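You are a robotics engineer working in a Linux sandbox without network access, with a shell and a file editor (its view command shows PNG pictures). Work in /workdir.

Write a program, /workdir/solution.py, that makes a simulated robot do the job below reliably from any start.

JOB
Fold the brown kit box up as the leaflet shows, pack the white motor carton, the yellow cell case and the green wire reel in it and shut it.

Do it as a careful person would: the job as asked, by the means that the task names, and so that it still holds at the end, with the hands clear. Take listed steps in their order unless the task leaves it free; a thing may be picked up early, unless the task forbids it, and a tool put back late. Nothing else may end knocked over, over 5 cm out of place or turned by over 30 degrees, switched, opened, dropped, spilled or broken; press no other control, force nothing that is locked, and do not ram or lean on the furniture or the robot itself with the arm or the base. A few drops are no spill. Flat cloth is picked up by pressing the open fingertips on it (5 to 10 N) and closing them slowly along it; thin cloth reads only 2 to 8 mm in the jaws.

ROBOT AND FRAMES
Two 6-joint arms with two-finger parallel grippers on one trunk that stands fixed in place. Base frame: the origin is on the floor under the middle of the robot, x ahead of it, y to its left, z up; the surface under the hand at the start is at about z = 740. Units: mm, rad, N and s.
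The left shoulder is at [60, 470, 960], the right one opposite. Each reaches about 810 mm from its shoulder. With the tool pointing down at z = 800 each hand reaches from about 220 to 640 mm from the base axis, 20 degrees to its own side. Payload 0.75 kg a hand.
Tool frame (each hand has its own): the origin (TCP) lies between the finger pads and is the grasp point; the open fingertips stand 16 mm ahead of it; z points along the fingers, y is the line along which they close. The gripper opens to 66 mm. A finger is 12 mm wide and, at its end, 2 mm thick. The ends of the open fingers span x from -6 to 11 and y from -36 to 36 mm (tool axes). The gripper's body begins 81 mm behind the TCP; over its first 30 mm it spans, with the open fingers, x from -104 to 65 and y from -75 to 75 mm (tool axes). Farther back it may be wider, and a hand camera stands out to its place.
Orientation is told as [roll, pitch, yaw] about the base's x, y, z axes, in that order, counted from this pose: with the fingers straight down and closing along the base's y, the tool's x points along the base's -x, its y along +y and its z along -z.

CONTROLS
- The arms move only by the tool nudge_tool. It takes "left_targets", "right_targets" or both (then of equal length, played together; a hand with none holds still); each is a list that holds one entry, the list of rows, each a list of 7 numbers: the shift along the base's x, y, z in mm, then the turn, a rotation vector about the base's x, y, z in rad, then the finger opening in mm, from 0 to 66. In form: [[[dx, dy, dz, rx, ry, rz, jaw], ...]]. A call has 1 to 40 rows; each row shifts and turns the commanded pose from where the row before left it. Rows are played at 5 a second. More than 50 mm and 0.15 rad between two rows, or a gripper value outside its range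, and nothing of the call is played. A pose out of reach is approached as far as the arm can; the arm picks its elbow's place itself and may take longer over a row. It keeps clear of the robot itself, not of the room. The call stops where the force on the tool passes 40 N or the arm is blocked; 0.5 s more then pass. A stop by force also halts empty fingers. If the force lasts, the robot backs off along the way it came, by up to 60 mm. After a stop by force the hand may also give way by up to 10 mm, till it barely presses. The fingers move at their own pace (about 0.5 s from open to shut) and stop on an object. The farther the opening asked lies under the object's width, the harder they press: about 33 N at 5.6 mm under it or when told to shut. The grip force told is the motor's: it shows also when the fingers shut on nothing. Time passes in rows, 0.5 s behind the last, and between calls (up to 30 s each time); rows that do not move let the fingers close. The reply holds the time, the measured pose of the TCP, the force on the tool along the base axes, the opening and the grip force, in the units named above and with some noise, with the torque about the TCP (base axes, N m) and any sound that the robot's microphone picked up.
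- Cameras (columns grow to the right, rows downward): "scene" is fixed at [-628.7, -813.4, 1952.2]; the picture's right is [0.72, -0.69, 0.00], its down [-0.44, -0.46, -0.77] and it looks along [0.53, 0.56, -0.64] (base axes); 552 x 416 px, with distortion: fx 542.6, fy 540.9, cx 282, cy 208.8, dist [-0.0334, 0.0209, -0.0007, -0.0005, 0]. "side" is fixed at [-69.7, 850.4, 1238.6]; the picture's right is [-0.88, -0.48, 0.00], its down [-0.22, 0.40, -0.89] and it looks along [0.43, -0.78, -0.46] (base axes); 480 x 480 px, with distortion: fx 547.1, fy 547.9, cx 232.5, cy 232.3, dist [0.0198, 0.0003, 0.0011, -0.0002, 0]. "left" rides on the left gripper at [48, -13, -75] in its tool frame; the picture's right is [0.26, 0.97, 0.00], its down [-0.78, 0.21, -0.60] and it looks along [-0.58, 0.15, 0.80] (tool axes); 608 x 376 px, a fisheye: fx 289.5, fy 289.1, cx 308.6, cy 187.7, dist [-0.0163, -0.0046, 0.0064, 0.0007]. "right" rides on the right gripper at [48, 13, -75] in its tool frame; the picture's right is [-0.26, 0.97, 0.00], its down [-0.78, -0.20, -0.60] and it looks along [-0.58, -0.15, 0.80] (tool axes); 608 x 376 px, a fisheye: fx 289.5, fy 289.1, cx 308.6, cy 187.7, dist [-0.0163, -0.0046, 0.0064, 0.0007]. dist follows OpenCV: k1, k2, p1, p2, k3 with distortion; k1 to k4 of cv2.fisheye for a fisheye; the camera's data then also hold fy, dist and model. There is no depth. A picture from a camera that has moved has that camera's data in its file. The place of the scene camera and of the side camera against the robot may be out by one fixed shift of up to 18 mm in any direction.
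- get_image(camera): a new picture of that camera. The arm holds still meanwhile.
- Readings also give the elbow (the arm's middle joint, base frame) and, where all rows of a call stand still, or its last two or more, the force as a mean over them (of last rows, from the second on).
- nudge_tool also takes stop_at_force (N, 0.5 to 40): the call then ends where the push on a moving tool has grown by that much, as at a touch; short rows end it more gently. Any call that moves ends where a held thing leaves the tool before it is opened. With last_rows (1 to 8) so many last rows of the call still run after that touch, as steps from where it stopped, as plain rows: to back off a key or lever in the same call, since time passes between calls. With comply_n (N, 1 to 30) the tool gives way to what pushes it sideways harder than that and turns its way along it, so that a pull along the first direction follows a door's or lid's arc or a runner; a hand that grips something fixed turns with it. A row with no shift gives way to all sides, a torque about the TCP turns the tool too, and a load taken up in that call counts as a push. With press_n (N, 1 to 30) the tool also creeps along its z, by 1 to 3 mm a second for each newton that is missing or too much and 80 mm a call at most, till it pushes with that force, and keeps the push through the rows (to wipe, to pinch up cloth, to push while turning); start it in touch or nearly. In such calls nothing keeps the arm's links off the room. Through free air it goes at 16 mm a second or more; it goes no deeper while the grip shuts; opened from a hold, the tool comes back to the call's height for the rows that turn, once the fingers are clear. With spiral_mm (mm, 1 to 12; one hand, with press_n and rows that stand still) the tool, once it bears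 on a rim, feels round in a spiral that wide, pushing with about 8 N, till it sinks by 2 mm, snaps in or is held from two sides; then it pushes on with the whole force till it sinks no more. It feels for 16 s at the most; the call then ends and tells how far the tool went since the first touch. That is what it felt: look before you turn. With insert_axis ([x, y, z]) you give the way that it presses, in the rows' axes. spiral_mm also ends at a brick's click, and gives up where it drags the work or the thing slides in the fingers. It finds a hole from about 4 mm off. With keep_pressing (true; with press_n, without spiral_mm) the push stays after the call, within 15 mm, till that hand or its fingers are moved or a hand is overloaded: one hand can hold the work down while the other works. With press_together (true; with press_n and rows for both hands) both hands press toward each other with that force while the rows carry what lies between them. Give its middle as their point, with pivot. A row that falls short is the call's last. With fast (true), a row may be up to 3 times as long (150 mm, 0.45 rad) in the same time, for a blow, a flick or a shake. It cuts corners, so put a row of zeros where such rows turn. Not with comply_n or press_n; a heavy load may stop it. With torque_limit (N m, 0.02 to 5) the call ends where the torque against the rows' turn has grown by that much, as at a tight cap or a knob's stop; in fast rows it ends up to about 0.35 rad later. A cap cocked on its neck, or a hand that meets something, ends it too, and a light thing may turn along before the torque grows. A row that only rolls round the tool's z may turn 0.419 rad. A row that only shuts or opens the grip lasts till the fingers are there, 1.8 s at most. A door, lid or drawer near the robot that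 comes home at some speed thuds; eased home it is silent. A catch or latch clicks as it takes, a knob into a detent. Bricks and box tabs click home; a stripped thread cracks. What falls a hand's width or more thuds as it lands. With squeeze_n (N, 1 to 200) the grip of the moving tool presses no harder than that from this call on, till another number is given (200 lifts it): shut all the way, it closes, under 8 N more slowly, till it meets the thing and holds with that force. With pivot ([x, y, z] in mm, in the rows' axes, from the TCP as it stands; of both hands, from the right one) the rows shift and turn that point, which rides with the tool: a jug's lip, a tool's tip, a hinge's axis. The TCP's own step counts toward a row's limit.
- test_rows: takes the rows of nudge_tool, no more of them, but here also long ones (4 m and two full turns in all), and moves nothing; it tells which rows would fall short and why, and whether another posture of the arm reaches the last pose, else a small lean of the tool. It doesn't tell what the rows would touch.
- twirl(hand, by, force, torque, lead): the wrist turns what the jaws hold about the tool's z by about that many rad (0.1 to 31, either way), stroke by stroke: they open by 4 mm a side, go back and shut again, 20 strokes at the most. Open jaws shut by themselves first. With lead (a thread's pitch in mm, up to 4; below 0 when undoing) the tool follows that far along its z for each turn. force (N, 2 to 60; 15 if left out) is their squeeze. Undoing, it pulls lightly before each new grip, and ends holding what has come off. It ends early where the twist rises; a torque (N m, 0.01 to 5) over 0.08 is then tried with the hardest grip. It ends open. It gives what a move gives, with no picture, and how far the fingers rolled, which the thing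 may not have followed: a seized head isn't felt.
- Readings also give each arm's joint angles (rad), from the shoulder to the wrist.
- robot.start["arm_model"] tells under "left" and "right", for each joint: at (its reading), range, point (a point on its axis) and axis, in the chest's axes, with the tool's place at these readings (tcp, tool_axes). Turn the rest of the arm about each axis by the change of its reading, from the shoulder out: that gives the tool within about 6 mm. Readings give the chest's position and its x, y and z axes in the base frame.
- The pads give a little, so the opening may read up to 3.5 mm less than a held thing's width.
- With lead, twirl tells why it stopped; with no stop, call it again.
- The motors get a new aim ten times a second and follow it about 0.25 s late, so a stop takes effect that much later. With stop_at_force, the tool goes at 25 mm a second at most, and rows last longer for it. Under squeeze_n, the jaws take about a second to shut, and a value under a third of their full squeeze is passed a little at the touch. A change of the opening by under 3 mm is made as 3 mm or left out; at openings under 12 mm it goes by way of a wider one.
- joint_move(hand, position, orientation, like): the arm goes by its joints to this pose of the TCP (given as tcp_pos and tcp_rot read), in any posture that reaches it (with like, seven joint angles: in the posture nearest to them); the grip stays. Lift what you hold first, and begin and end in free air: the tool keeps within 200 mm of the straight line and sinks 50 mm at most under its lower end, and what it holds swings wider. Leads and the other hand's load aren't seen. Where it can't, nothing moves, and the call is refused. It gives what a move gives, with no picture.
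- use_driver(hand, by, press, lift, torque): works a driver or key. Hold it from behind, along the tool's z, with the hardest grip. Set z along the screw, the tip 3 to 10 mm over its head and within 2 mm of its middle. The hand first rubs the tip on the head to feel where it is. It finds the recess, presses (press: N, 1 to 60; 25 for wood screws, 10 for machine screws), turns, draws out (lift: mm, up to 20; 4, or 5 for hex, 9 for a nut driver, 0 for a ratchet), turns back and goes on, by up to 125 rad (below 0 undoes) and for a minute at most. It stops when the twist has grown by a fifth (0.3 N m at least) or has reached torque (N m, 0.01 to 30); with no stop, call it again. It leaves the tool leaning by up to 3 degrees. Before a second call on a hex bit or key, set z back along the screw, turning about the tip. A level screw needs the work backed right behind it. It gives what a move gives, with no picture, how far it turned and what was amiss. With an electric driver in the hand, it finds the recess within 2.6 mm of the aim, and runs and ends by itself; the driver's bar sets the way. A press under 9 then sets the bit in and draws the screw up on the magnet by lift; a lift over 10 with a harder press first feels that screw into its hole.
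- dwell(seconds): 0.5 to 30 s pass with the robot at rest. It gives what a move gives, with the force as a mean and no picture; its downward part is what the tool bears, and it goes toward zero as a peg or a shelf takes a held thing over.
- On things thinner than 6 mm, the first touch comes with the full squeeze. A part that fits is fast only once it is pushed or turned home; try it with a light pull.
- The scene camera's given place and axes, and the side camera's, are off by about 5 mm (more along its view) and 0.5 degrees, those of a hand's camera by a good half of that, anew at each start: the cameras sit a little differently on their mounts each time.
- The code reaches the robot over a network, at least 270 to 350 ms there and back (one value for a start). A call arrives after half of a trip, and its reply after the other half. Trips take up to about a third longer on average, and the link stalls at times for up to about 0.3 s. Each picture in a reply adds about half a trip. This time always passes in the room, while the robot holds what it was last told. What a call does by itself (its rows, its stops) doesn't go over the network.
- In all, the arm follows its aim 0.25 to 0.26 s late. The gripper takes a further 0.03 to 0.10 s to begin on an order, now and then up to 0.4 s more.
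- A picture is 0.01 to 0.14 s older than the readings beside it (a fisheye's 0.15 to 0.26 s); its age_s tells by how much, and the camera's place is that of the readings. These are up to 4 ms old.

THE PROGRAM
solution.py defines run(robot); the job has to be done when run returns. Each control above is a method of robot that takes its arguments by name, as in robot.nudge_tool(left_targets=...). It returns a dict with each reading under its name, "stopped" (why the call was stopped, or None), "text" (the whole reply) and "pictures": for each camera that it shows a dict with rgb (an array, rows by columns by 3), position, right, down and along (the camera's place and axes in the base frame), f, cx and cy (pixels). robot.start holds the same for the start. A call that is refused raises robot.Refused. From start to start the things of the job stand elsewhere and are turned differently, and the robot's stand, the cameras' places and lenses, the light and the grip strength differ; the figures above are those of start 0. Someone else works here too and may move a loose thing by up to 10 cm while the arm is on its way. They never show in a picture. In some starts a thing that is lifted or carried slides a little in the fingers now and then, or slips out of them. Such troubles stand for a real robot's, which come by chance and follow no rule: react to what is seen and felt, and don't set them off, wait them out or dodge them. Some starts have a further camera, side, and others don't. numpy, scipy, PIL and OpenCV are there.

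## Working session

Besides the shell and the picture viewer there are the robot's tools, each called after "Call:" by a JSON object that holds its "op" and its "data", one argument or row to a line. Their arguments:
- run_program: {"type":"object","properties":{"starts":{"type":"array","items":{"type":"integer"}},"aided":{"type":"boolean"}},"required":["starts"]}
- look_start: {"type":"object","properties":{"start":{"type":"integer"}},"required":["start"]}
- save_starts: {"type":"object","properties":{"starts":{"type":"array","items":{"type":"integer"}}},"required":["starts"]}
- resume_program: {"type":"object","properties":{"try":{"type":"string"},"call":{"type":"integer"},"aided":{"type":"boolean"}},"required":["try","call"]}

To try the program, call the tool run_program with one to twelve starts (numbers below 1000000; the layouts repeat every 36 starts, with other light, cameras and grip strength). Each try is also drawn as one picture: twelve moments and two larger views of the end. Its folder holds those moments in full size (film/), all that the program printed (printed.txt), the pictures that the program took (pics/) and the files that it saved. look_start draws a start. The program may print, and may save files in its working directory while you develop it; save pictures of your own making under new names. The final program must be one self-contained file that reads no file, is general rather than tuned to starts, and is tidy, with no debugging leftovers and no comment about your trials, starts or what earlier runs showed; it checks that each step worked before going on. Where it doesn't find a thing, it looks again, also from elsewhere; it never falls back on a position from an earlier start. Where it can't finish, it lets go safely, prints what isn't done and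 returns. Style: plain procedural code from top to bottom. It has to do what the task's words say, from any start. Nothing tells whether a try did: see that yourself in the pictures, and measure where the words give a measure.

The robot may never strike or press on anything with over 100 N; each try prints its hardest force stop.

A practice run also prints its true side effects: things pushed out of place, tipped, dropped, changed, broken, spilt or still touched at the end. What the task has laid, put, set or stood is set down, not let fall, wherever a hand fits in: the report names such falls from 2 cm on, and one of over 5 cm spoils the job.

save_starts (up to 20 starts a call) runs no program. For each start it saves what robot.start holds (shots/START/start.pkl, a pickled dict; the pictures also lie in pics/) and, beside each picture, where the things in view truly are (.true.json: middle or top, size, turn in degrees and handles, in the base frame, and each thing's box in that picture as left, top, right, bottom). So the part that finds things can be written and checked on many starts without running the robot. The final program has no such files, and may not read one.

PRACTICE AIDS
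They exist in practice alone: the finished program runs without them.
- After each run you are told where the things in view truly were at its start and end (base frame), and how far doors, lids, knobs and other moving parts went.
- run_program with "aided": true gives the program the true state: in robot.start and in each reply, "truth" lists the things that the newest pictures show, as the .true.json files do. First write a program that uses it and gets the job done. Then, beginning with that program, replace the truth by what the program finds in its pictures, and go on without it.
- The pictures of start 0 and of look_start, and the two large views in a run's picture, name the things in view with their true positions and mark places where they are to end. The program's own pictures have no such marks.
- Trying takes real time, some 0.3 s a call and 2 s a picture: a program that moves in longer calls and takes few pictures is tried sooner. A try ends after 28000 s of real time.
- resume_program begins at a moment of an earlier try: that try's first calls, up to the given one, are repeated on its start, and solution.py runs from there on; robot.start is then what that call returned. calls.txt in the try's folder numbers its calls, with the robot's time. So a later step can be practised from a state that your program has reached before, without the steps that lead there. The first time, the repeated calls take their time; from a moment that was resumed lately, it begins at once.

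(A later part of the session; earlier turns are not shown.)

```bash
cd /workdir; ls; wc src/*.py; cat src/p1_head.py src/p2_move.py
```

```text
cache
dev
final.py
geo.py
m.png
m2.png
pics
runs
shots
solution.py
src
start0
summ.py
  143   934  6010 src/p1_head.py
  142   941  7064 src/p2_move.py
  289  2118 16218 src/p3_see.py
   55   438  3061 src/p4_find.py
  182  1261  9796 src/p5_look.py
  264  2188 14333 src/p6_fold.py
  180  1306  8984 src/p7_pack.py
   89   356  3083 src/p8_run.py
 1344  9542 68549 total
"""Fold the kit box, pack the motor carton, the cell case and the wire reel in it, and shut it.

Lengths are in mm, forces in N and the box's angles in degrees. The box frame has its origin under the middle of the
box's bottom, +Y toward the lid and z up from the table. The hand cameras do all the looking.
"""
import cv2
import numpy as np
from scipy.optimize import least_squares
from scipy.spatial.transform import Rotation

TABLE = 740.0
SIDE = {'left': 1, 'right': -1}
OTHER = {'left': 'right', 'right': 'left'}
TIP = np.array([3.0, 0.0, 16.0])                        # midway between the fingertips, in the tool frame
JOINT_LOW = np.array([-3.04, -1.80, 0.05, -3.04, -1.82, -3.04])
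JOINT_HIGH = np.array([3.02, 1.19, 3.07, 3.02, 2.16, 3.02])
DEAD_BAND = np.array([3, 23, 9, 1.5, 5, 3.5]) / 1000    # rad by which friction lets a joint trail its command
SAG = np.array([0, 3.1, 1.0, 10, 6, 5]) / 1000          # rad for each N m of the arm's weight
STIFFNESS = np.array([130, 200, 600, 36, 100, 25.0])    # N m for each rad

LINK = {}       # the robot, its last reply, and whether left and right are swapped for a box that lies end for end
ARM = {}        # for each hand: its commanded pose, its aim and its calibration
BOX = {}        # the box's place (x, y, yaw) and the angle of each crease
ITEM = {}       # for each item on the table: x, y, yaw


class Trouble(Exception):
    """A step did not work."""


# ---------------------------------------------------------------- geometry and kinematics

def turn(axis, degrees):
    c, s = np.cos(np.radians(degrees)), np.sin(np.radians(degrees))
    return np.array({'x': [[1, 0, 0], [0, c, -s], [0, s, c]], 'y': [[c, 0, s], [0, 1, 0], [-s, 0, c]],
                     'z': [[c, -s, 0], [s, c, 0], [0, 0, 1]]}[axis])


def rotation(vector):
    return cv2.Rodrigues(np.asarray(vector, float))[0]


def rotvec(matrix):
    return Rotation.from_matrix(matrix).as_rotvec()


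def unit(v):
    return np.asarray(v, float) / (np.linalg.norm(v, axis=-1, keepdims=True) + 1e-9)


def heading(degrees):
    return np.array([np.cos(np.radians(degrees)), np.sin(np.radians(degrees))])


def wrapped(degrees):
    return (degrees + 180) % 360 - 180


def lean(toward, tilt, roll=0):
    """Fingers down, tilted toward a heading. At roll 0 they close across it and the camera looks along it."""
    return turn('z', toward) @ turn('y', 180 - tilt) @ turn('z', roll)


def between(keys, steps):
    """Rows that lead through the given keys, so many steps from each to the next."""
    keys = np.array(keys, float)
    times = np.linspace(0, len(keys) - 1, (len(keys) - 1) * steps + 1)[1:]
    return np.array([np.interp(times, np.arange(len(keys)), column) for column in keys.T]).T


def shoulder(hand):
    return np.array([60.0, 470.0 * SIDE[hand], 960.0])


def chain(hand, q):
    """The TCP, the tool's axes, and a point and an axis for each joint."""
    s, d = -SIDE[hand], np.degrees(q)
    base = turn('z', s * d[0])
    upper = base @ turn('y', d[1])
    fore = upper @ turn('y', d[2])
    twist = fore @ turn('z', s * d[3])
    tool = twist @ turn('y', d[4]) @ turn('z', s * d[5])
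    elbow = shoulder(hand) + upper @ [60, 0, 300]
    wrist = elbow + fore @ [0, 0, 300]
    points = np.array([shoulder(hand), shoulder(hand), elbow, wrist, wrist, wrist])
    axes = np.array([s * base[:, 2], base[:, 1], base[:, 1], s * fore[:, 2], twist[:, 1], s * tool[:, 2]])
    return wrist + 199.7 * tool[:, 2], tool, points, axes


def forward(hand, q):
    return chain(hand, q)[:2]


def inverse(hand, tcp, axes, like=None):
    """Joint angles for a pose of the TCP, or None out of reach."""
    s, upper, bend = -SIDE[hand], np.hypot(60, 300), np.arctan2(60, 300)
    wrist = tcp - 199.7 * axes[:, 2] - shoulder(hand)
    far = np.linalg.norm(wrist)
    at_shoulder = (far ** 2 + upper ** 2 - 300 ** 2) / (2 * far * upper)
    at_elbow = (far ** 2 - upper ** 2 - 300 ** 2) / (2 * upper * 300)
    if max(abs(at_shoulder), abs(at_elbow)) > 1:
        return None
    q1 = np.arctan2(wrist[1], wrist[0])
    q2 = np.arctan2(np.hypot(*wrist[:2]), wrist[2]) - np.arccos(at_shoulder) - bend
    q3 = np.arccos(at_elbow) + bend
    m = (turn('z', np.degrees(q1)) @ turn('y', np.degrees(q2 + q3))).T @ axes
    q = np.array([s * q1, q2, q3, s * np.arctan2(m[1, 2], m[0, 2]), np.arccos(np.clip(m[2, 2], -1, 1)),
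                  s * np.arctan2(m[2, 1], -m[2, 0])])
    flipped = np.r_[q[:3], q[3] - np.copysign(np.pi, q[3]), -q[4], q[5] - np.copysign(np.pi, q[5])]
    return flipped if like is not None and np.abs(flipped - like).sum() < np.abs(q - like).sum() else q


def joint_torques(hand, q, force, at):
    """Torques that a force at a point of the tool takes."""
    tcp, tool, points, axes = chain(hand, q)
    return (np.cross(tcp + tool @ at - points, force) * axes).sum(1) / 1000


def droop(hand, q):
    """How far the arm's own weight turns each joint."""
    _, tool, points, axes = chain(hand, q)
    links = (((points[1] + points[2]) / 2, 0.8, 2), ((points[2] + points[3]) / 2, 0.9, 3),
             (points[3] + 110 * tool[:, 2] - 12 * tool[:, 0], 1.1, 6))
    return SAG * sum((np.cross(middle - points, [0, 0, -9.81 * mass]) * axes).sum(1) * (np.arange(6) < bearers)
                     for middle, mass, bearers in links) / 1000


def comfortable(hand, tip, axes):
    """Whether the arm takes this pose well clear of its limits and of a straight wrist."""
    q = inverse(hand, tip - axes @ TIP, axes)
    return q is not None and q[1] < 1.15 and q[2] > 0.42 and abs(q[3]) < 1.7 and 0.3 < q[4] < 2.05 and abs(q[5]) < 2.9


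def eased(hand, tip, axes):
    """The pose, leant away from the shoulder as far as the reach needs."""
    across = np.cross(unit((tip - shoulder(hand)) * [1, 1, 0]), [0, 0, 1])
    for tilt in np.radians(np.arange(45)):
        leant = rotation(across * tilt) @ axes
        q = inverse(hand, tip - leant @ TIP, leant)
        if q is not None and q[1] < 1.09 and q[2] > 0.62:
            break
    return tip, leant


# ---------------------------------------------------------------- moving the arms

def real(hand):
    return hand if LINK['mirror'] > 0 else OTHER[hand]


def joints(hand):
    return np.delete(np.array(LINK['reply'][real(hand) + '_joint angles'], float), 2)


def gap(hand):
    return float(np.clip(LINK['reply'][real(hand) + '_finger_gap'], 0, 66))


def tip_pose(hand, q):
    tcp, axes = forward(hand, q + ARM[hand]['calibration'][:6])
    return tcp + axes @ TIP, axes


def aim(hand):
    return tip_pose(hand, ARM[hand]['q'])


def reset_command(hand):
    """After a stop the robot commands the pose it stands in; the next free move corrects what is left."""
    q = joints(hand)
    ARM[hand].update(q=q, command=forward(hand, q - ARM[hand]['trim'] - droop(hand, q)), lost=True)


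def take_over(mirror):
    """Starts afresh. With mirror -1 the program works in the room's mirror image, with the hands swapped."""
    LINK['mirror'] = mirror
    for hand in SIDE:
        ARM[hand] = {'calibration': np.zeros(12), 'trim': np.zeros(6), 'way': np.zeros(6), 'push': np.zeros(3),
                     'jaw': 66, 'brightest': -9, 'load': None}
        reset_command(hand)


def command_row(hand, tip, axes, jaw, push=(0, 0, 0), at=TIP):
    """A row that brings the fingertips truly there and pushes so at a point of the tool, for all the arm's give."""
    arm, push = ARM[hand], np.array(push, float)
    offsets = arm['calibration'][:6]
    q = inverse(hand, tip - axes @ TIP, axes, arm['q'] + offsets)
    if q is None or (q - offsets < JOINT_LOW).any() or (q - offsets > JOINT_HIGH).any():
        raise Trouble(f'the {real(hand)} hand cannot reach the place')
    step = q - offsets - arm['q'] + 0.25 * joint_torques(hand, q, push - arm['push'], at) / STIFFNESS
    moved = np.clip(np.abs(step) / 0.0015, 0, 1)
    way = (1 - moved) * arm['way'] + moved * np.sign(step)
    arm.update(q=q - offsets, way=way, push=push, jaw=jaw, last=(tip, axes, jaw, push, at))
    if push[2] < -9:    # a firm press has to outweigh the shoulder's friction while that joint lifts
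        push = push + [0, 0, 800 * min(0, way[1]) * STIFFNESS[1] * DEAD_BAND[1] / np.hypot(*(tip - shoulder(hand))[:2])]
    lead = DEAD_BAND * way + joint_torques(hand, q, push, at) / STIFFNESS - arm['trim'] - droop(hand, arm['q'])
    (old_tcp, old_axes), (tcp, tool) = arm['command'], forward(hand, arm['q'] + lead)
    shift, spin = tcp - old_tcp, rotvec(tool @ old_axes.T)
    shift, spin = unit(shift) * min(np.linalg.norm(shift), 49), unit(spin) * min(np.linalg.norm(spin), 0.148)
    arm['command'] = old_tcp + shift, rotation(spin) @ old_axes
    m = LINK['mirror']
    return np.r_[shift * [1, m, 1], spin * [m, 1, m], jaw].tolist()


def follow(paths, **options):
    """Plays each hand's path of (tip, axes, jaw[, push[, at]]); a shorter path holds its end."""
    count = max(len(path) for path in paths.values())
    paths = {hand: (path + path[-1:] * count)[:count] for hand, path in paths.items()}
    for start in range(0, count, 40):
        kept = {hand: dict(ARM[hand]) for hand in paths}
        try:
            rows = {real(hand) + '_targets': [[command_row(hand, *pose) for pose in path[start:start + 40]]]
                    for hand, path in paths.items()}
            reply = LINK['reply'] = LINK['robot'].nudge_tool(**rows, **options)
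        except (Trouble, LINK['robot'].Refused) as why:
            ARM.update(kept)
            raise Trouble(str(why)) from None
        LINK['heard'] += reply['text']
        stop = reply['stopped'] or ('out of reach' in reply['text'] and 'a pose was out of reach')
        if stop:
            for hand in SIDE:
                reset_command(hand)
            if 'left the tool' not in stop:
                raise Trouble(stop)
            played = start + int(stop.split('row ')[1].split()[0])
            return follow({hand: paths[hand][min(played, count - 1):] if hand in paths else [ARM[hand]['last']]
                           for hand in SIDE}, **options)


def straight(start, end, jaw, twist=0.1):
    shift, spin = end[0] - start[0], rotvec(end[1] @ start[1].T)
    count = int(max(np.linalg.norm(shift) / 35, np.linalg.norm(spin) / twist)) + 1
    return [(start[0] + shift * k, rotation(spin * k) @ start[1], jaw) for k in np.arange(1, count + 1) / count]


def swing(hand, start, end, jaw):
    """A free path whose turn follows the joints, so that the wrist never wraps round."""
    first = inverse(hand, start[0] - start[1] @ TIP, start[1], ARM[hand]['q'])
    last = inverse(hand, end[0] - end[1] @ TIP, end[1])
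    if first is None or last is None:
        raise Trouble(f'the {real(hand)} hand cannot reach the place')
    poses = [forward(hand, first + (last - first) * k)[1] for k in np.linspace(0, 1, 9)]
    spin = sum(np.linalg.norm(rotvec(a @ b.T)) for a, b in zip(poses, poses[1:]))
    count = int(max(np.linalg.norm(end[0] - start[0]) / 35, spin / 0.11)) + 1
    return [(start[0] + (end[0] - start[0]) * k, forward(hand, first + (last - first) * k)[1], jaw)
            for k in np.arange(1, count + 1) / count]


def travel(goals, height=845):
    """Takes each hand up, over and down to its (tip, axes, jaw), and learns from how it comes to rest."""
    paths, before = {}, {hand: joints(hand) for hand in goals}
    for hand, (tip, axes, jaw, *_) in goals.items():
        here = aim(hand)
        above = eased(hand, np.r_[here[0][:2], max(here[0][2], height)], here[1])
        over = eased(hand, np.r_[tip[:2], max(tip[2], height)], axes)
        path = straight(here, above, ARM[hand]['jaw']) + swing(hand, above, over, jaw) + straight(over, (tip, axes), jaw)
        path = [here] + [(*eased(hand, *step[:2]), step[2]) for step in path[:-1]] + path[-1:] * 2
        paths[hand] = [step for a, b in zip(path, path[1:]) for step in straight(a, b, b[2], 0.135)]
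    follow(paths)
    for hand in goals:
        arm, q = ARM[hand], joints(hand)
        if arm.pop('lost', False):
            (tcp, axes), (wanted, wanted_axes) = forward(hand, q), forward(hand, arm['q'])
            arm['command'] = arm['command'][0] + tcp - wanted, axes @ wanted_axes.T @ arm['command'][1]
        else:
            telling = (np.abs(arm['way']) > 0.9) & (np.abs(q - before[hand]) > 0.001)
            arm['trim'] = arm['trim'] + 0.8 * np.clip(q - arm['q'], -0.008, 0.008) * telling


def lift(hand, rise=60, jaw=None):
    tip, axes = aim(hand)
    jaw = ARM[hand]['jaw'] if jaw is None else jaw
    follow({hand: [(*eased(hand, tip + [0, 0, z], axes), jaw) for z in (0, 0, 6, rise / 3 + 4, rise * 2 / 3, rise)]})


def watching(hand, spot, toward, tilt, distance, roll=0):
    """The hand's pose from which its camera sees a spot of the table in the part that the open fingers leave free."""
    axes = lean(toward, tilt, roll)
    eye = np.r_[spot[:2], TABLE] - axes @ turn('y', -14) @ [0, 0, distance]
    return (*eased(hand, eye + axes @ (TIP - [48, 0, -75]), axes), 66)


def take_picture(hand):
    return make_view(hand, LINK['robot'].get_image(camera=real(hand))['pictures'][real(hand)])
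```

```bash
cd /workdir; cat src/p6_fold.py
```

```text
# ---------------------------------------------------------------- folding

WORK = {'x': 408.0, 'y': 60.0, 'yaw': 180.0}        # where the tray is folded and the lid is raised
LID_WORK = {'x': 400.0, 'y': 168.0, 'yaw': 180.0}   # where the lid's flaps are folded
TRAY = {'x': 450.0, 'y': 15.0, 'yaw': 90.0}         # where the tray is packed and shut, its lid toward the robot

# For each flap: the hand that bends it and its lean, a point of its crease, its outward heading, its length, and
# the place and the lean of the other hand, which holds the blank down.
FLAPS = {'side+': ('right', (-90, 4), (86.5, 56), 0, 49, (-60, -20), (90, 36, -50)),
         'side-': ('left', (90, 8), (-86.5, -66), 180, 49, (54, 10), (-90, 34, -45)),
         'inner': ('left', (180, 3), (0, -147.4), -90, 45.6, (0, 25), (-90, 35, -90)),
         'wing+': ('right', (-90, 6), (82, 278), 0, 40.5, (-66, 233), (90, 45, -55)),
         'wing-': ('right', (-90, 6), (-82, 278), 180, 40.5, (62, 233), (90, 30, 98)),
         'flap': ('right', (180, 3), (-28, 313.5), 90, 40.2, (0, 172), (90, 38, 0))}


def pose(tip, axes, jaw, push=(0, 0, 0), at=TIP):
    """A pose of a path, given in the box frame."""
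    return world(tip), turned(axes), jaw, turned(np.array(push, float)), at


def lies_at(goal, mm, degrees):
    return max(abs(BOX['x'] - goal['x']), abs(BOX['y'] - goal['y'])) < mm and abs(wrapped(BOX['yaw'] - goal['yaw'])) < degrees


def drag_blank():
    """Slides the blank to the work place under the shut fingertips of both hands."""
    def finger(hand, spot, z, force=0, drag=(0, 0, 0)):
        leant = eased(hand, world([*spot, z]), turned(lean(100 * SIDE[hand], 10, 90 * SIDE[hand])))
        return (*leant, 0, force * (0.55 * np.array(drag) - [0, 0, 1]))

    def awkward(hand, spot):
        """Prefers the middle of the bottom or of the lid, over the table and within easy reach."""
        tip = world([*spot, 0])
        far = np.hypot(*(tip - shoulder(hand))[:2])
        return abs(spot[0]) + abs(spot[1] - 87 + 122 * SIDE[hand]) + 5 * max(0, 330 - tip[0]) + 3 * max(0, far - 590)

    spots = {hand: min(((x, y) for x in range(-60, 61, 15) for y in ys), key=lambda spot: awkward(hand, spot))
             for hand, ys in (('left', (-35, -65, -115) if BOX['side+'] < 40 else (-25,)), ('right', (150, 180, 210)))}
    for hand in SIDE:
        travel({hand: finger(hand, spots[hand], 25)})
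    follow({hand: [finger(hand, spots[hand], *key) for key in ((14,), (7,), (3, 3), (3, 6), (3, 6))] for hand in SIDE},
           squeeze_n=200)
    paths = {hand: [] for hand in SIDE}
    for place in poses_between(dict(BOX), WORK):
        before = {hand: world([*spots[hand], 3]) for hand in SIDE}
        BOX.update(place)
        for hand in SIDE:
            paths[hand].append(finger(hand, spots[hand], 3, 6, unit(world([*spots[hand], 3]) - before[hand])))
    follow({hand: paths[hand] + paths[hand][-1:] * 2 + [finger(hand, spots[hand], z) for z in (3, 12, 40, 70)]
            for hand in SIDE})


def pin(hand, spot, leaning, force):
    """Holds the blank down with shut fingertips."""
    travel({hand: pose([*spot, 25], lean(*leaning), 0)})
    follow({hand: [pose([*spot, z], lean(*leaning), 0, (0, 0, -push))
                   for z, push in ((14, 0), (7, 0), (3, 0), (3, 4), (3, 8), (3, force), (3, force))]}, squeeze_n=200)


def start_flap(name):
    """Breaks the crease of a flat flap: one pad pushes on its edge, then the hand pinches it and rolls inward."""
    hand, leaning, crease, outward, length, held, _ = FLAPS[name]
    frame, apart, most = turn('z', outward), length + 16, 36 if name == 'inner' else 24
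    to_holder = unit(np.r_[held - length * heading(outward) - crease, 0])

    def at(roll, clear=0, rise=0, inward=0, down=0, jaw=16):
        """The inner fingertip 16 mm inside the crease and the outer one at the edge, the lower one on its ground."""
        rolled = frame @ turn('y', -roll)
        half, axes = rolled @ [apart / 2, 0, 0], rolled @ frame.T @ lean(*leaning)
        z = max(3, -apart * heading(roll)[1]) + 5 * heading(leaning[1])[1] + rise
        return pose(np.r_[crease, z] + frame @ [clear - 16, 0, 0] + half, axes, min(length + jaw, 66),
                    inward * to_holder - [0, 0, down], TIP + axes.T @ half * np.clip(-roll / 2 - 1.3, -1, 1))

    travel({hand: at(-6, 0, 105)})
    glance(hand)
    travel({hand: at(-6, 9, 25)})
    follow({hand: [at(-6, 9, rise, 0, down) for rise, down in ((14, 0), (8, 0), (3, 0), (0, 3), (0, 6), (0, 8))]
            + [at(-6, clear, 0, 3, 8) for clear in (7, 5, 3, 1, 0)] + [at(-6, 0, 0, inward, 8) for inward in (5, 7, 9, 11, 11)]},
           squeeze_n=200)
    follow({hand: [at(roll, 0, 0, 10, down) for roll, down in ((-4.5, 8), (-3, 9), (-1.5, 11))]
            + [at(-0.5, 0, 0, 10, 14, jaw) for jaw in (16, 1, 1, 1, 1)]
            + [at(roll, 0, 0, 10, 14, 1) for roll in np.r_[1:most:1.5, most, most]]}, squeeze_n=14)
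    if LINK['reply'][real(hand) + '_gripper_force'] < 4:
        raise Trouble(f'the {name} panel slipped from the fingers')
    BOX[name] = 13
    follow({hand: [at(most * (1 + 2 * share) / 3, 0, 0, 10 * share, 14 * share, 1) for share in (0.8, 0.5, 0.2, 0)]
            + [at(most / 3, clear, rise, 0, 0, 22) for clear, rise in ((0, 1), (0, 1), (3, 3), (8, 8), (10, 22))]})


def overbend(angle):
    """How far a crease has to be bent to come to rest at this angle."""
    return angle / 0.6 + 12


def bend_flap(name, peak, attempt):
    """One pad bends a flap over to the peak angle, while the other hand holds the blank."""
    hand, leaning, crease, outward, length, _, _ = FLAPS[name]
    frame, origin = turn('z', outward), np.r_[crease, 1.5]
    rolled = frame @ turn('y', 6)
    axes = rolled @ frame.T @ lean(*leaning)

    def at(angle, clear=0, share=1, rise=0):
        """The outer pad on the flap at this angle, or clear outside it, with a share of the force that it takes."""
        (c, s), arm, apart = heading(angle), length - 8, np.interp(angle, [40, 95], [60, 18])
        if angle < 90:
            x, z = length * c + 1.5 * s, max(length * s - 1.5 * c - 8, -1)
            push = [-share * np.interp(angle, [30, 70], [9, 3.5]), 0, 0]
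        else:
            x, z = arm * c + 1.5 * s, arm * s - 1.5 * c
            force = share * ((1.25 * angle + 22) / arm + (length > 45) * np.interp(angle, [125, 145], [0, 8]))
            push = [-force * s, 0, force * c]
        half = rolled @ [apart / 2, 0, 0]
        return pose(origin + frame @ [x + clear, 0, z + 5 * heading(leaning[1])[1] + rise] - half, axes, apart,
                    frame @ push, TIP + axes.T @ half)

    pin(OTHER[hand], *FLAPS[name][5:], 17)
    if BOX[name] < 20 + 20 * (attempt % 2):
        start_flap(name)
    first, angles = BOX[name], np.r_[12:36:3, 36:130:6, 130:peak:2, peak, peak]
    travel({hand: at(first, 10, 0, 25)}, TABLE + (30 if first == 13 else 105))
    approach = ((10, 0, 14), (10, 0, 6), (9, 0, 1), (6, 0, 0), (3, 0, 0), (0, 0.1, 0), (0, 0.3, 0))
    follow({hand: [at(first, *key) for key in approach]
            + [at(angle, 0, min(1, 0.3 + (angle - first) / 16)) for angle in angles[(angles > first) & (angles <= peak)]]},
           squeeze_n=200)
    LINK['robot'].dwell(seconds=2)
    BOX[name] = 0.6 * (peak - 12)
    BOX.update({ear: -38 for ear in PANELS if PANELS[ear][0] == name})
    back = 95 if peak > 130 else 0.6 * peak
    follow({hand: [at(angle, 0, (angle - back) / (peak - back)) for angle in np.linspace(peak, back, 9)[1:]]
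            + [at(back, clear, 0, rise) for clear, rise in ((6, 0), (10, 2), (11, 12), (11, 30), (11, 55))]})
    lift(OTHER[hand], 70)


def fold_ear(name, peak):
    """Pinches an ear of an upright side wall from above and turns it in."""
    sx, sy = 1 if name[-1] == '+' else -1, -1 if name.startswith('front') else 1
    hand, radius = ('left', 42) if sy < 0 else ('right', 39)
    pin(OTHER[hand], (0, 225 if sy < 0 else -165), (100 * sy, 10, 90 * sy), 8)

    def at(angle, jaw, z=30):
        tip = np.array([86.5 * sx, 88 * sy, 0]) + turn('z', angle * sx * sy) @ [0, sy * radius, z]
        return (*eased(hand, world(tip), turned(lean((90 + max(angle, -10)) * sx * sy, 0))), jaw)

    found, first = np.clip(BOX[name], -30, 90), np.clip(BOX[name], -10, 90)
    travel({hand: at(found, 56, 70)})
    follow({hand: [at(found, 56, z) for z in (55, 42, 30, 30)] + [at(first, jaw) for jaw in (50, 30, 0, 0, 0)]}, squeeze_n=200)
    if not 1 < gap(hand) < 8:
        raise Trouble(f'the {name} panel is not between the fingers')
    follow({hand: [at(angle, 0) for angle in np.r_[np.linspace(first, peak, 24)[1:], peak]]})
    LINK['robot'].dwell(seconds=2)
    BOX[name] = 88
    follow({hand: [at(angle, 0) for angle in np.linspace(peak, 88, 9)[1:]] + [at(88, 24, z) for z in (30, 30, 45, 65, 90)]})
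    lift(OTHER[hand])


def roll_front(attempt):
    """Raises the front wall, rolls its inner wall over the ears, pinches both and presses the tabs home."""
    def at(inside, z, tilt, apart, inward=0, down=0, jaw=None):
        """The left hand's inner fingertip so far inside the front crease, the hand leaning out by tilt."""
        rolled = turn('x', tilt)
        half, axes = rolled @ [0, apart / 2, 0], rolled @ lean(180, 3)
        return pose([-45, inside - 91.5, z] - half, axes, apart if jaw is None else jaw, (0, inward, -down),
                    TIP + axes.T @ half)

    def ridge(y, z, force=0):
        """The right hand's lower fingertip on the fold over the far tab."""
        axes = lean(225, 37, -90)
        return pose([66, y, z] + 2 * np.sign(axes[2, 1]) * axes[:, 1], axes, 0, (0, 0, -force))

    pin('right', *FLAPS['inner'][5:], 17)
    LINK['heard'] = ''
    if BOX['front'] + BOX['inner'] < 22:
        start_flap('inner')
    travel({'left': at(-120, 12, 31, 0)})
    rise = between([(-105, 2.5, 31, 0, 1), (-98, 6, 33, 0, 3), (-90, 22, 35, 0, 3), (-79, 40, 35, 0, 2),
                    (-60, 55, 35, 0, 2), (-38, 63, 35, 0, 1), (-30, 67, 35, 30, 1), (-22, 70, 35, 62, 1)], 3)
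    roll = between([(-22, 70, 35, 62, 1, 0), (0, 70, 35, 62, 1, 0), (16, 68, 35, 62, 1, 1), (31, 62, 35, 55, 2, 2),
                    (35, 54, 30, 44, 2, 4), (34, 44, 22, 39.5, 0, 7), (31, 35, 17, 35, 0, 7), (25, 27, 10, 28, 0, 5),
                    (20, 22, 4, 22, 0, 3)], 3)
    BOX.update(front=52, top=39, inner=78)
    follow({'left': [at(*key) for key in [(-118, 6, 31, 0), (-114, 3, 31, 0), (-109, 2.5, 31, 0), *rise, *roll]]},
           squeeze_n=200)
    follow({'left': [at(inside, 20, 0, apart, 0, 3, 0) for inside, apart in ((18, 19), (15, 16), (12, 13), *[(8.4, 10)] * 4)]})
    lift('right', 75)
    if not 5 < gap('left') < 13:
        raise Trouble('the inner wall did not close')
    travel({'right': ridge(-87, 75)}, 815)
    for y in (-87, -90.5, -84):
        follow({'right': [ridge(y, *key) for key in ((68,), (62,), (58,), (56, 4), (55, 8), (54, 12), (53, 16))],
                'left': [at(8.4, 19, 0, 10, 0, 3, 0)]}, squeeze_n=8)
        for force in (20, 24, 27, 30):
            if 'click' not in LINK['heard'] and local(tip_pose('right', joints('right'))[0])[2] > 48:
                follow({'right': [ridge(y, 52, force - less) for less in (2, 0, 0)],
                        'left': [at(8.4, 17, 0, 10, 0, 10, 0)]})
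        follow({'left': [at(8.4, 17, 0, 10, 0, 0, jaw) for jaw in (0, 12, 12, 15, 15)]})
        if 'click' in LINK['heard']:
            follow({'right': [ridge(y, 51, force) for force in (25, 27, 27, 27)]})
        follow({'right': [ridge(y, *key) for key in ((53, 12), (55, 4), (60,), (68,))]})
        if 'click' in LINK['heard']:
            BOX.update(front=90, top=92, inner=87)
            break
    follow({'left': [at(8.4, z, 0, 10, jaw=jaw) for z, jaw in ((20, 30), (20, 50), (40, 50), (65, 50), (85, 50))]},
           squeeze_n=200)
    lift('right')


def on_lid(back, lid, along, outside=0):
    """A point so far along the lid and outside it, with the back wall and the lid at these angles."""
    c, s = heading(back + lid)
    return np.r_[0, [91.5, 1.5] + 49.1 * heading(back) + along * np.array([c, s]) + outside * np.array([s, -c])]


def tipped(point, angle):
    return turn('x', angle) @ np.add(point, [0, 93, 0]) - [0, 93, 0]


def on_front_wall(hand, tilt, z=22, jaw=0, angle=0):
    return pose(tipped([50 * SIDE[hand], -88, z], angle), turn('x', angle) @ lean(90 + 90 * SIDE[hand], tilt), jaw)


def take_front_wall(hand, tilt, squeeze):
    travel({hand: on_front_wall(hand, tilt, 75, 36)})
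    follow({hand: [on_front_wall(hand, tilt, z, jaw) for z, jaw in ((58, 36), (40, 36), (28, 34), (22, 20), *[(22, 0)] * 5)]},
           squeeze_n=squeeze)
    if not 5 < gap(hand) < 14:
        raise Trouble('the front wall is not between the fingers')


def leave_front_wall(hand, tilt):
    follow({hand: [on_front_wall(hand, tilt, z, 28) for z in (22, 22, 22, 40, 60, 85)]}, squeeze_n=200)


def raise_lid(attempt):
    """Tips the tray by its front wall so that a finger gets under the lid, and creases back wall and lid upward."""
    def under(angle, back, lid, clear=0):
        tilt = np.interp(angle + back + lid, [30, 80], [45, 35])
        slope = max(angle + back + lid, 114 - tilt)
        edge = tipped(on_lid(back, lid, 173, 1.5), angle)
        return pose(edge + np.r_[-10, (clear + 2) * heading(slope - 90) - 18 * heading(slope)], lean(-105, tilt, 90), 0)

    take_front_wall('left', 4, 22)
    follow({'left': [on_front_wall('left', 4, angle=angle) for angle in np.linspace(0, 22, 8)]})
    travel({'right': under(22, -6, -3, 35)}, 900)
    keys = between([(22, -6, -3, 35), (22, -6, -3, 0), (22, 6, 4, 0), (18, 22, 10, 0), (10, 42, 12, 0), (3, 66, 12, 0),
                    (0, 90, 14, 0), (0, 90, 30, 0), (0, 90, 47, 0)], 4)
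    follow({'right': [under(*key) for key in keys], 'left': [on_front_wall('left', 4, angle=key[0]) for key in keys]})
    BOX.update(back=38, lid=18)
    follow({'right': [under(0, *key) for key in between([(90, 47, 0), (72, 34, 0), (52, 20, 0), (44, 18, 45)], 4)]})
    lift('right')
    leave_front_wall('left', 4)


def slide_tray(goal):
    take_front_wall('left', 20, 12)
    path = []
    for place in poses_between(dict(BOX), goal, 14):
        BOX.update(place)
        path.append(on_front_wall('left', 20))
    follow({'left': path + path[-1:]})
    leave_front_wall('left', 20)
```

```bash
cd /workdir; cat src/p7_pack.py src/p8_run.py
```

```text
# ---------------------------------------------------------------- the items

def spot_item(views, name):
    place, score = max((find_item(view, name) for view in views), key=lambda found: found[1])
    if score > 1.5:
        ITEM[name] = place
    return score > 1.5


def search_item(name):
    """Looks over the table for an item from one place after another."""
    for x, y, toward, tilt in ((380, 380, 0, 0), (520, 380, 0, 18), (420, 400, 50, 10), (420, 200, 0, 5), (560, 250, -30, 25)):
        if spot_item(both_pictures({hand: (x, y * SIDE[hand]) for hand in SIDE}, toward, tilt, 360), name):
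            return
    raise Trouble(f'the {name} was not found')


def grasp_plan(name, hand, place, goal, headings):
    """The hand's axes at an item and at its goal, with the least lean and twist that the arm takes at both."""
    plans = []
    for tilt in (0, 8, 16, 24, 32):
        for toward in range(-180, 180, 15) if name == 'wire reel' else (place[2], place[2] + 180):
            for roll in (0, 180):
                for final in headings:
                    ends = (np.r_[place[:2], TABLE + 9], lean(toward, tilt, roll)), (goal, lean(final, tilt, roll))
                    if all(comfortable(hand, tip + [0, 0, rise], axes) for tip, axes in ends for rise in (0, 80)):
                        twists = [inverse(hand, tip - axes @ TIP, axes)[5] for tip, axes in ends]
                        plans.append((tilt + 5 * np.abs(twists).sum(), len(plans), ends[0][1], ends[1][1]))
    if not plans:
        raise Trouble(f'the {name} is out of reach')
    return min(plans)[2:]


def carry(name, goal, headings):
    """Looks at an item from close by, takes it across its width and sets it down with the fingertips at the goal."""
    width = ITEMS[name][1]
    hand = 'left' if ITEM[name][1] > 0 else 'right'
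    for _ in range(5):
        here, (grip, final) = np.r_[ITEM[name][:2], TABLE + 9], grasp_plan(name, hand, ITEM[name], goal, headings)
        travel({hand: (*eased(hand, here + [0, 0, 70] - 30 * grip[:, 2], grip), 66), OTHER[hand]: post(OTHER[hand])})
        place, score = find_item(take_picture(hand), name, here[:2], 140)
        if score < 1.3:
            search_item(name)
            continue
        ITEM[name] = place
        if np.linalg.norm(place[:2] - here[:2]) < 15:
            break
    else:
        raise Trouble(f'the {name} was not seen from close by')
    here, (grip, final) = np.r_[ITEM[name][:2], TABLE + 9], grasp_plan(name, hand, ITEM[name], goal, headings)
    travel({hand: (here + [0, 0, 50], grip, 66)}, TABLE + 59)
    follow({hand: [(here + [0, 0, z], grip, 66) for z in (35, 20, 8, 0, 0)] + [(here, grip, 0)] * 6}, squeeze_n=25)

    def check_hold():
        if not width - 8 < gap(hand) < width + 4:
            ARM[hand]['load'] = None
            raise Trouble(f'the {name} is not in the fingers')

    check_hold()
    ARM[hand]['load'] = here, grip
    follow({hand: [(here + [0, 0, z], grip, 0) for z in (3, 8, 14, 14)]})
    check_hold()
    travel({hand: (goal + [0, 0, 62], final, 0)}, TABLE + 74)
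    check_hold()
    follow({hand: [(goal + [0, 0, z], final, 0) for z in (45, 25, 10, 3, 0)] + [(goal, final, 0, (0, 0, -3))] * 2})
    ARM[hand]['load'] = None
    follow({hand: [(goal + [0, 0, z], final, min(66, width + 9)) for z in (0, 0, 0, 12, 35, 60, 90)]}, squeeze_n=200)
    ITEM[name] = np.r_[goal[:2], np.degrees(np.arctan2(final[1, 1], final[0, 1])) + 90]


def in_the_way(place):
    """Whether an item here would meet the blank on its way to the work place, or a hand that folds it there."""
    def near(box, margin, front_margin):
        x, y, _ = local(np.r_[place[:2], TABLE], box)
        return np.hypot(max(abs(x) - 136, 0), max(y - 354, -196 - front_margin - y, 0)) < 43 + margin

    return near(WORK, 30, 25) or any(near(box, 8, 0) for box in poses_between(BOX, WORK, 20) + [BOX])


def free_spot(name, views):
    """The nearest place out of the way where the pictures show bare table."""
    def bare(spot):
        disc = table_points(spot[0] + np.arange(-56, 57, 8), spot[1] + np.arange(-56, 57, 8))
        disc = disc[np.linalg.norm(disc[..., :2] - spot, axis=-1) < 60]
        own = np.linalg.norm(disc[:, :2] - ITEM[name][:2], axis=1) < 70
        return (own | (np.max([sample(view['brown'], project(view, disc)) for view in views], 0) > 0.5)).all()

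    side = np.sign(ITEM[name][1])
    spots = [np.array([x, side * y], float) for x in range(300, 601, 15) for y in range(340, 561, 15)]
    for spot in sorted(spots, key=lambda spot: np.linalg.norm(spot - ITEM[name][:2])):
        apart = min(np.linalg.norm(spot - ITEM[other][:2]) for other in ITEMS if other != name)
        if apart > 105 and not any(in_the_way(spot + [0, dy]) for dy in (-12, 12)) and bare(spot):
            return spot
    raise Trouble(f'there is no free place for the {name}')


def clear_the_way(views):
    for name in ITEMS:
        if not spot_item(views, name):
            search_item(name)
    for name in ITEMS:
        work(f'moving the {name} aside', lambda: not in_the_way(ITEM[name]),
             lambda attempt: carry(name, np.r_[free_spot(name, views), TABLE + 9], (-30, 0, 30)))


def unpacked():
    """The items that do not lie flat on the box's bottom, clear of its walls."""
    travel({'left': watching('left', world([0, 35, 0]), 0, -9, 340)})
    view, loose = take_picture('left'), []
    for name, (length, width, _) in ITEMS.items():
        place, score = find_item(view, name, world([0, 0, 0])[:2], 110, TABLE + 3)
        if score > 1.3:
            ITEM[name] = place
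        c, s = np.abs(heading(place[2] - BOX['yaw']))
        size = np.array([width, width] if name == 'wire reel' else [length * c + width * s, length * s + width * c])
        if score <= 1.3 or (np.abs(local(np.r_[place[:2], TABLE])[:2]) + size / 2 > 80).any():
            loose.append(name)
    return loose


def pack():
    boxes = sorted(list(ITEMS)[1:], key=lambda name: -ITEM[name][1])
    slots = dict(zip(['wire reel'] + boxes, ((0, 44, 12), (32, -28, 12), (-31, -28, 12))))
    loose = list(ITEMS)
    for _ in range(8):
        try:
            bring_to(TRAY)
            carry(loose[0], world(slots[loose[0]]), (BOX['yaw'] - 90,))
        except Trouble as why:
            print(f'packing the {loose[0]}: {why}')
            let_go()
        look()
        loose = unpacked()
        if not loose:
            return travel({'left': post('left')})
    raise Trouble('not in the box: ' + ', '.join(loose))


# ---------------------------------------------------------------- shutting

def lower_lid():
    """Each hand forks a wing: the rear fingertip carries the lid over while the front one folds the wing in."""
    def fork(hand, back, lid, along, outside, x, toward, tilt, roll, squeeze=0):
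        """The rear fingertip so far along the lid, outside it and to the side, the hand leaning in from its own side."""
        s = SIDE[hand]
        axes = turn('x', max(lid, 27) - 35) @ lean(90 + s * toward, tilt, s * roll)
        return pose(on_lid(back, lid, along, outside) + [s * x, 0, 0] + 30 * s * axes[:, 1], axes, 60, (-s * squeeze, 0, 0))

    def both(keys, steps):
        follow({hand: [fork(hand, *key) for key in between(keys, steps)] for hand in SIDE}, squeeze_n=200)

    back, lid = BOX['back'] - 4, min(BOX['lid'] - 4, 30)
    for hand in SIDE:
        travel({hand: fork(hand, back, lid, 135, 13, 120, 82, 63, -94)}, 900)
    both([(back, lid, 135, 13, 120, 82, 63, -94), (back, lid, 135, 13, 70, 82, 63, -94), (58, 22, 125, 13, 70, 94, 49, -88),
          (75, 25, 108, 6, 68, 108, 41, -86), (86, 26, 94, 3, 64, 108, 41, -72), (90, 27, 90, 3, 58, 108, 41, -68)], 4)
    both([(90, 27, 90, 3, x, 108, 41, -68, squeeze) for x, squeeze in ((58, 0), (46, 1), (34, 3))], 4)
    both([(90, lid, 90, 3, 34, 108, 41, -68, 3) for lid in (27, 56)], 12)
    BOX.update(back=90, lid=71)
    both([(90, 56, 90, 3, 34, 108, 41, -68), (90, 56, 90, 3, 50, 108, 41, -66), (90, 63, 102, 3, 54, 108, 41, -52),
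          (90, 72, 115, 3, 54, 108, 41, -42), (90, 72, 115, 12, 62, 108, 41, -42), (90, 72, 115, 55, 85, 108, 41, -42)], 4)


def tuck_flap():
    """With one fingertip on the lid, the other pad steers the flap in behind the front wall; then it presses shut."""
    def at(lid, outside=0, clear=0, force=0):
        _, y, z = on_lid(90, lid, 173)
        z += 4.8 + clear - (64.5 - outside) / np.tan(np.radians(lid))
        return pose([42, y + 31.5 - outside, z], lean(180, 42), 66, (0, 0, -force))

    lid = min(BOX['lid'], 73)
    travel({'left': at(lid, 22, 35)}, 900)
    follow({'left': [at(lid, *key) for key in between([(22, 35), (20, 3), (5, 3), (-3, 2)], 3)]
            + [at(angle, -3, 0, 2) for angle in (73, 73, 74, 75, 76, 77, 78, 79, 80, 80)]
            + [at(angle, outside, 0, 3) for angle, outside in ((82, 0), (84, 3), (86, 4), (88, 4), (90, 4))]
            + [at(90, 4, 0, force) for force in (5, 7, 7, 7)]})
    BOX['lid'] = 89
    lift('left', 70)


# ---------------------------------------------------------------- the job

def let_go():
    """Puts back what a hand carries, opens the fingers a little and lifts both hands clear."""
    for hand in SIDE:
        load, ARM[hand]['load'] = ARM[hand]['load'], None
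        try:
            if load:
                travel({hand: (*load, 0)}, TABLE + 74)
            if aim(hand)[0][2] < TABLE + 220:
                lift(hand, 70, min(66, gap(hand) + 12))
        except Trouble as why:
            print(f'letting go with the {real(hand)} hand: {why}')


def work(what, done, step, changed=(), tries=3):
    """Does a step, with a fresh look after each go, until the pictures show that it has worked."""
    for attempt in range(tries):
        if done():
            return
        try:
            step(attempt)
        except Trouble as why:
            print(f'{what}: {why}')
            let_go()
        look(*changed)
    if not done():
        raise Trouble(f'{what} did not work')


def bring_to(place):
    work('sliding the box into place', lambda: lies_at(place, 14, 4),
         lambda _: slide_tray(place) if BOX['front'] > 80 else drag_blank(), tries=7)


def fold(place, what, done, step, changed, tries=4):
    """Like work, with the box brought to the place before each go."""
    work(what, done, lambda attempt: bring_to(place) or step(attempt), changed, tries)


def fold_flap(place, name, angle, least):
    fold(place, f'folding the {name} panel', lambda: BOX[name] > least,
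         lambda attempt: bend_flap(name, overbend(angle + 3 * (BOX[name] > 0.8 * least)), attempt),
         [name] + [ear for ear in PANELS if PANELS[ear][0] == name], 7)


def fold_tray():
    for name in ('side+', 'side-'):
        fold_flap(WORK, name, 89, 84)
    for name in ('front ear+', 'front ear-', 'back ear+', 'back ear-'):
        fold(WORK, f'folding the {name} panel', lambda: BOX[name] > 78, lambda attempt: fold_ear(name, 155 + 4 * attempt), [name])
    fold(WORK, 'rolling the front wall', lambda: BOX['front'] > 80 and BOX['top'] + BOX['inner'] > 165, roll_front, ['front'], 6)


def crease_lid():
    for name in ('wing+', 'wing-'):
        fold_flap(LID_WORK, name, 74, 66)
    fold_flap(LID_WORK, 'flap', 91, 84)
    fold(WORK, 'raising the lid', lambda: BOX['back'] > 28, raise_lid, ['back'])
    bring_to(TRAY)


def shut():
    def step(attempt):
        if BOX['back'] > 80 and 60 < BOX['lid'] < 86:
            return tuck_flap()
        if BOX['back'] > 80:
            return BOX.update(back=48, lid=40)
        bring_to(TRAY)
        lower_lid()

    work('shutting the lid', lambda: BOX['back'] > 80 and BOX['lid'] >= 86 and len(unpacked()) == len(ITEMS), step, ['back'], 7)
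    travel({'left': post('left')})


def run(robot):
    LINK.update(robot=robot, reply=robot.start, heard='')
    take_over(1)
    try:
        clear_the_way(calibrate())
        fold_tray()
        crease_lid()
        pack()
        shut()
        print('The box is folded, packed and shut.')
    except Trouble as why:
        let_go()
        print(f'Not done: {why}.')
```

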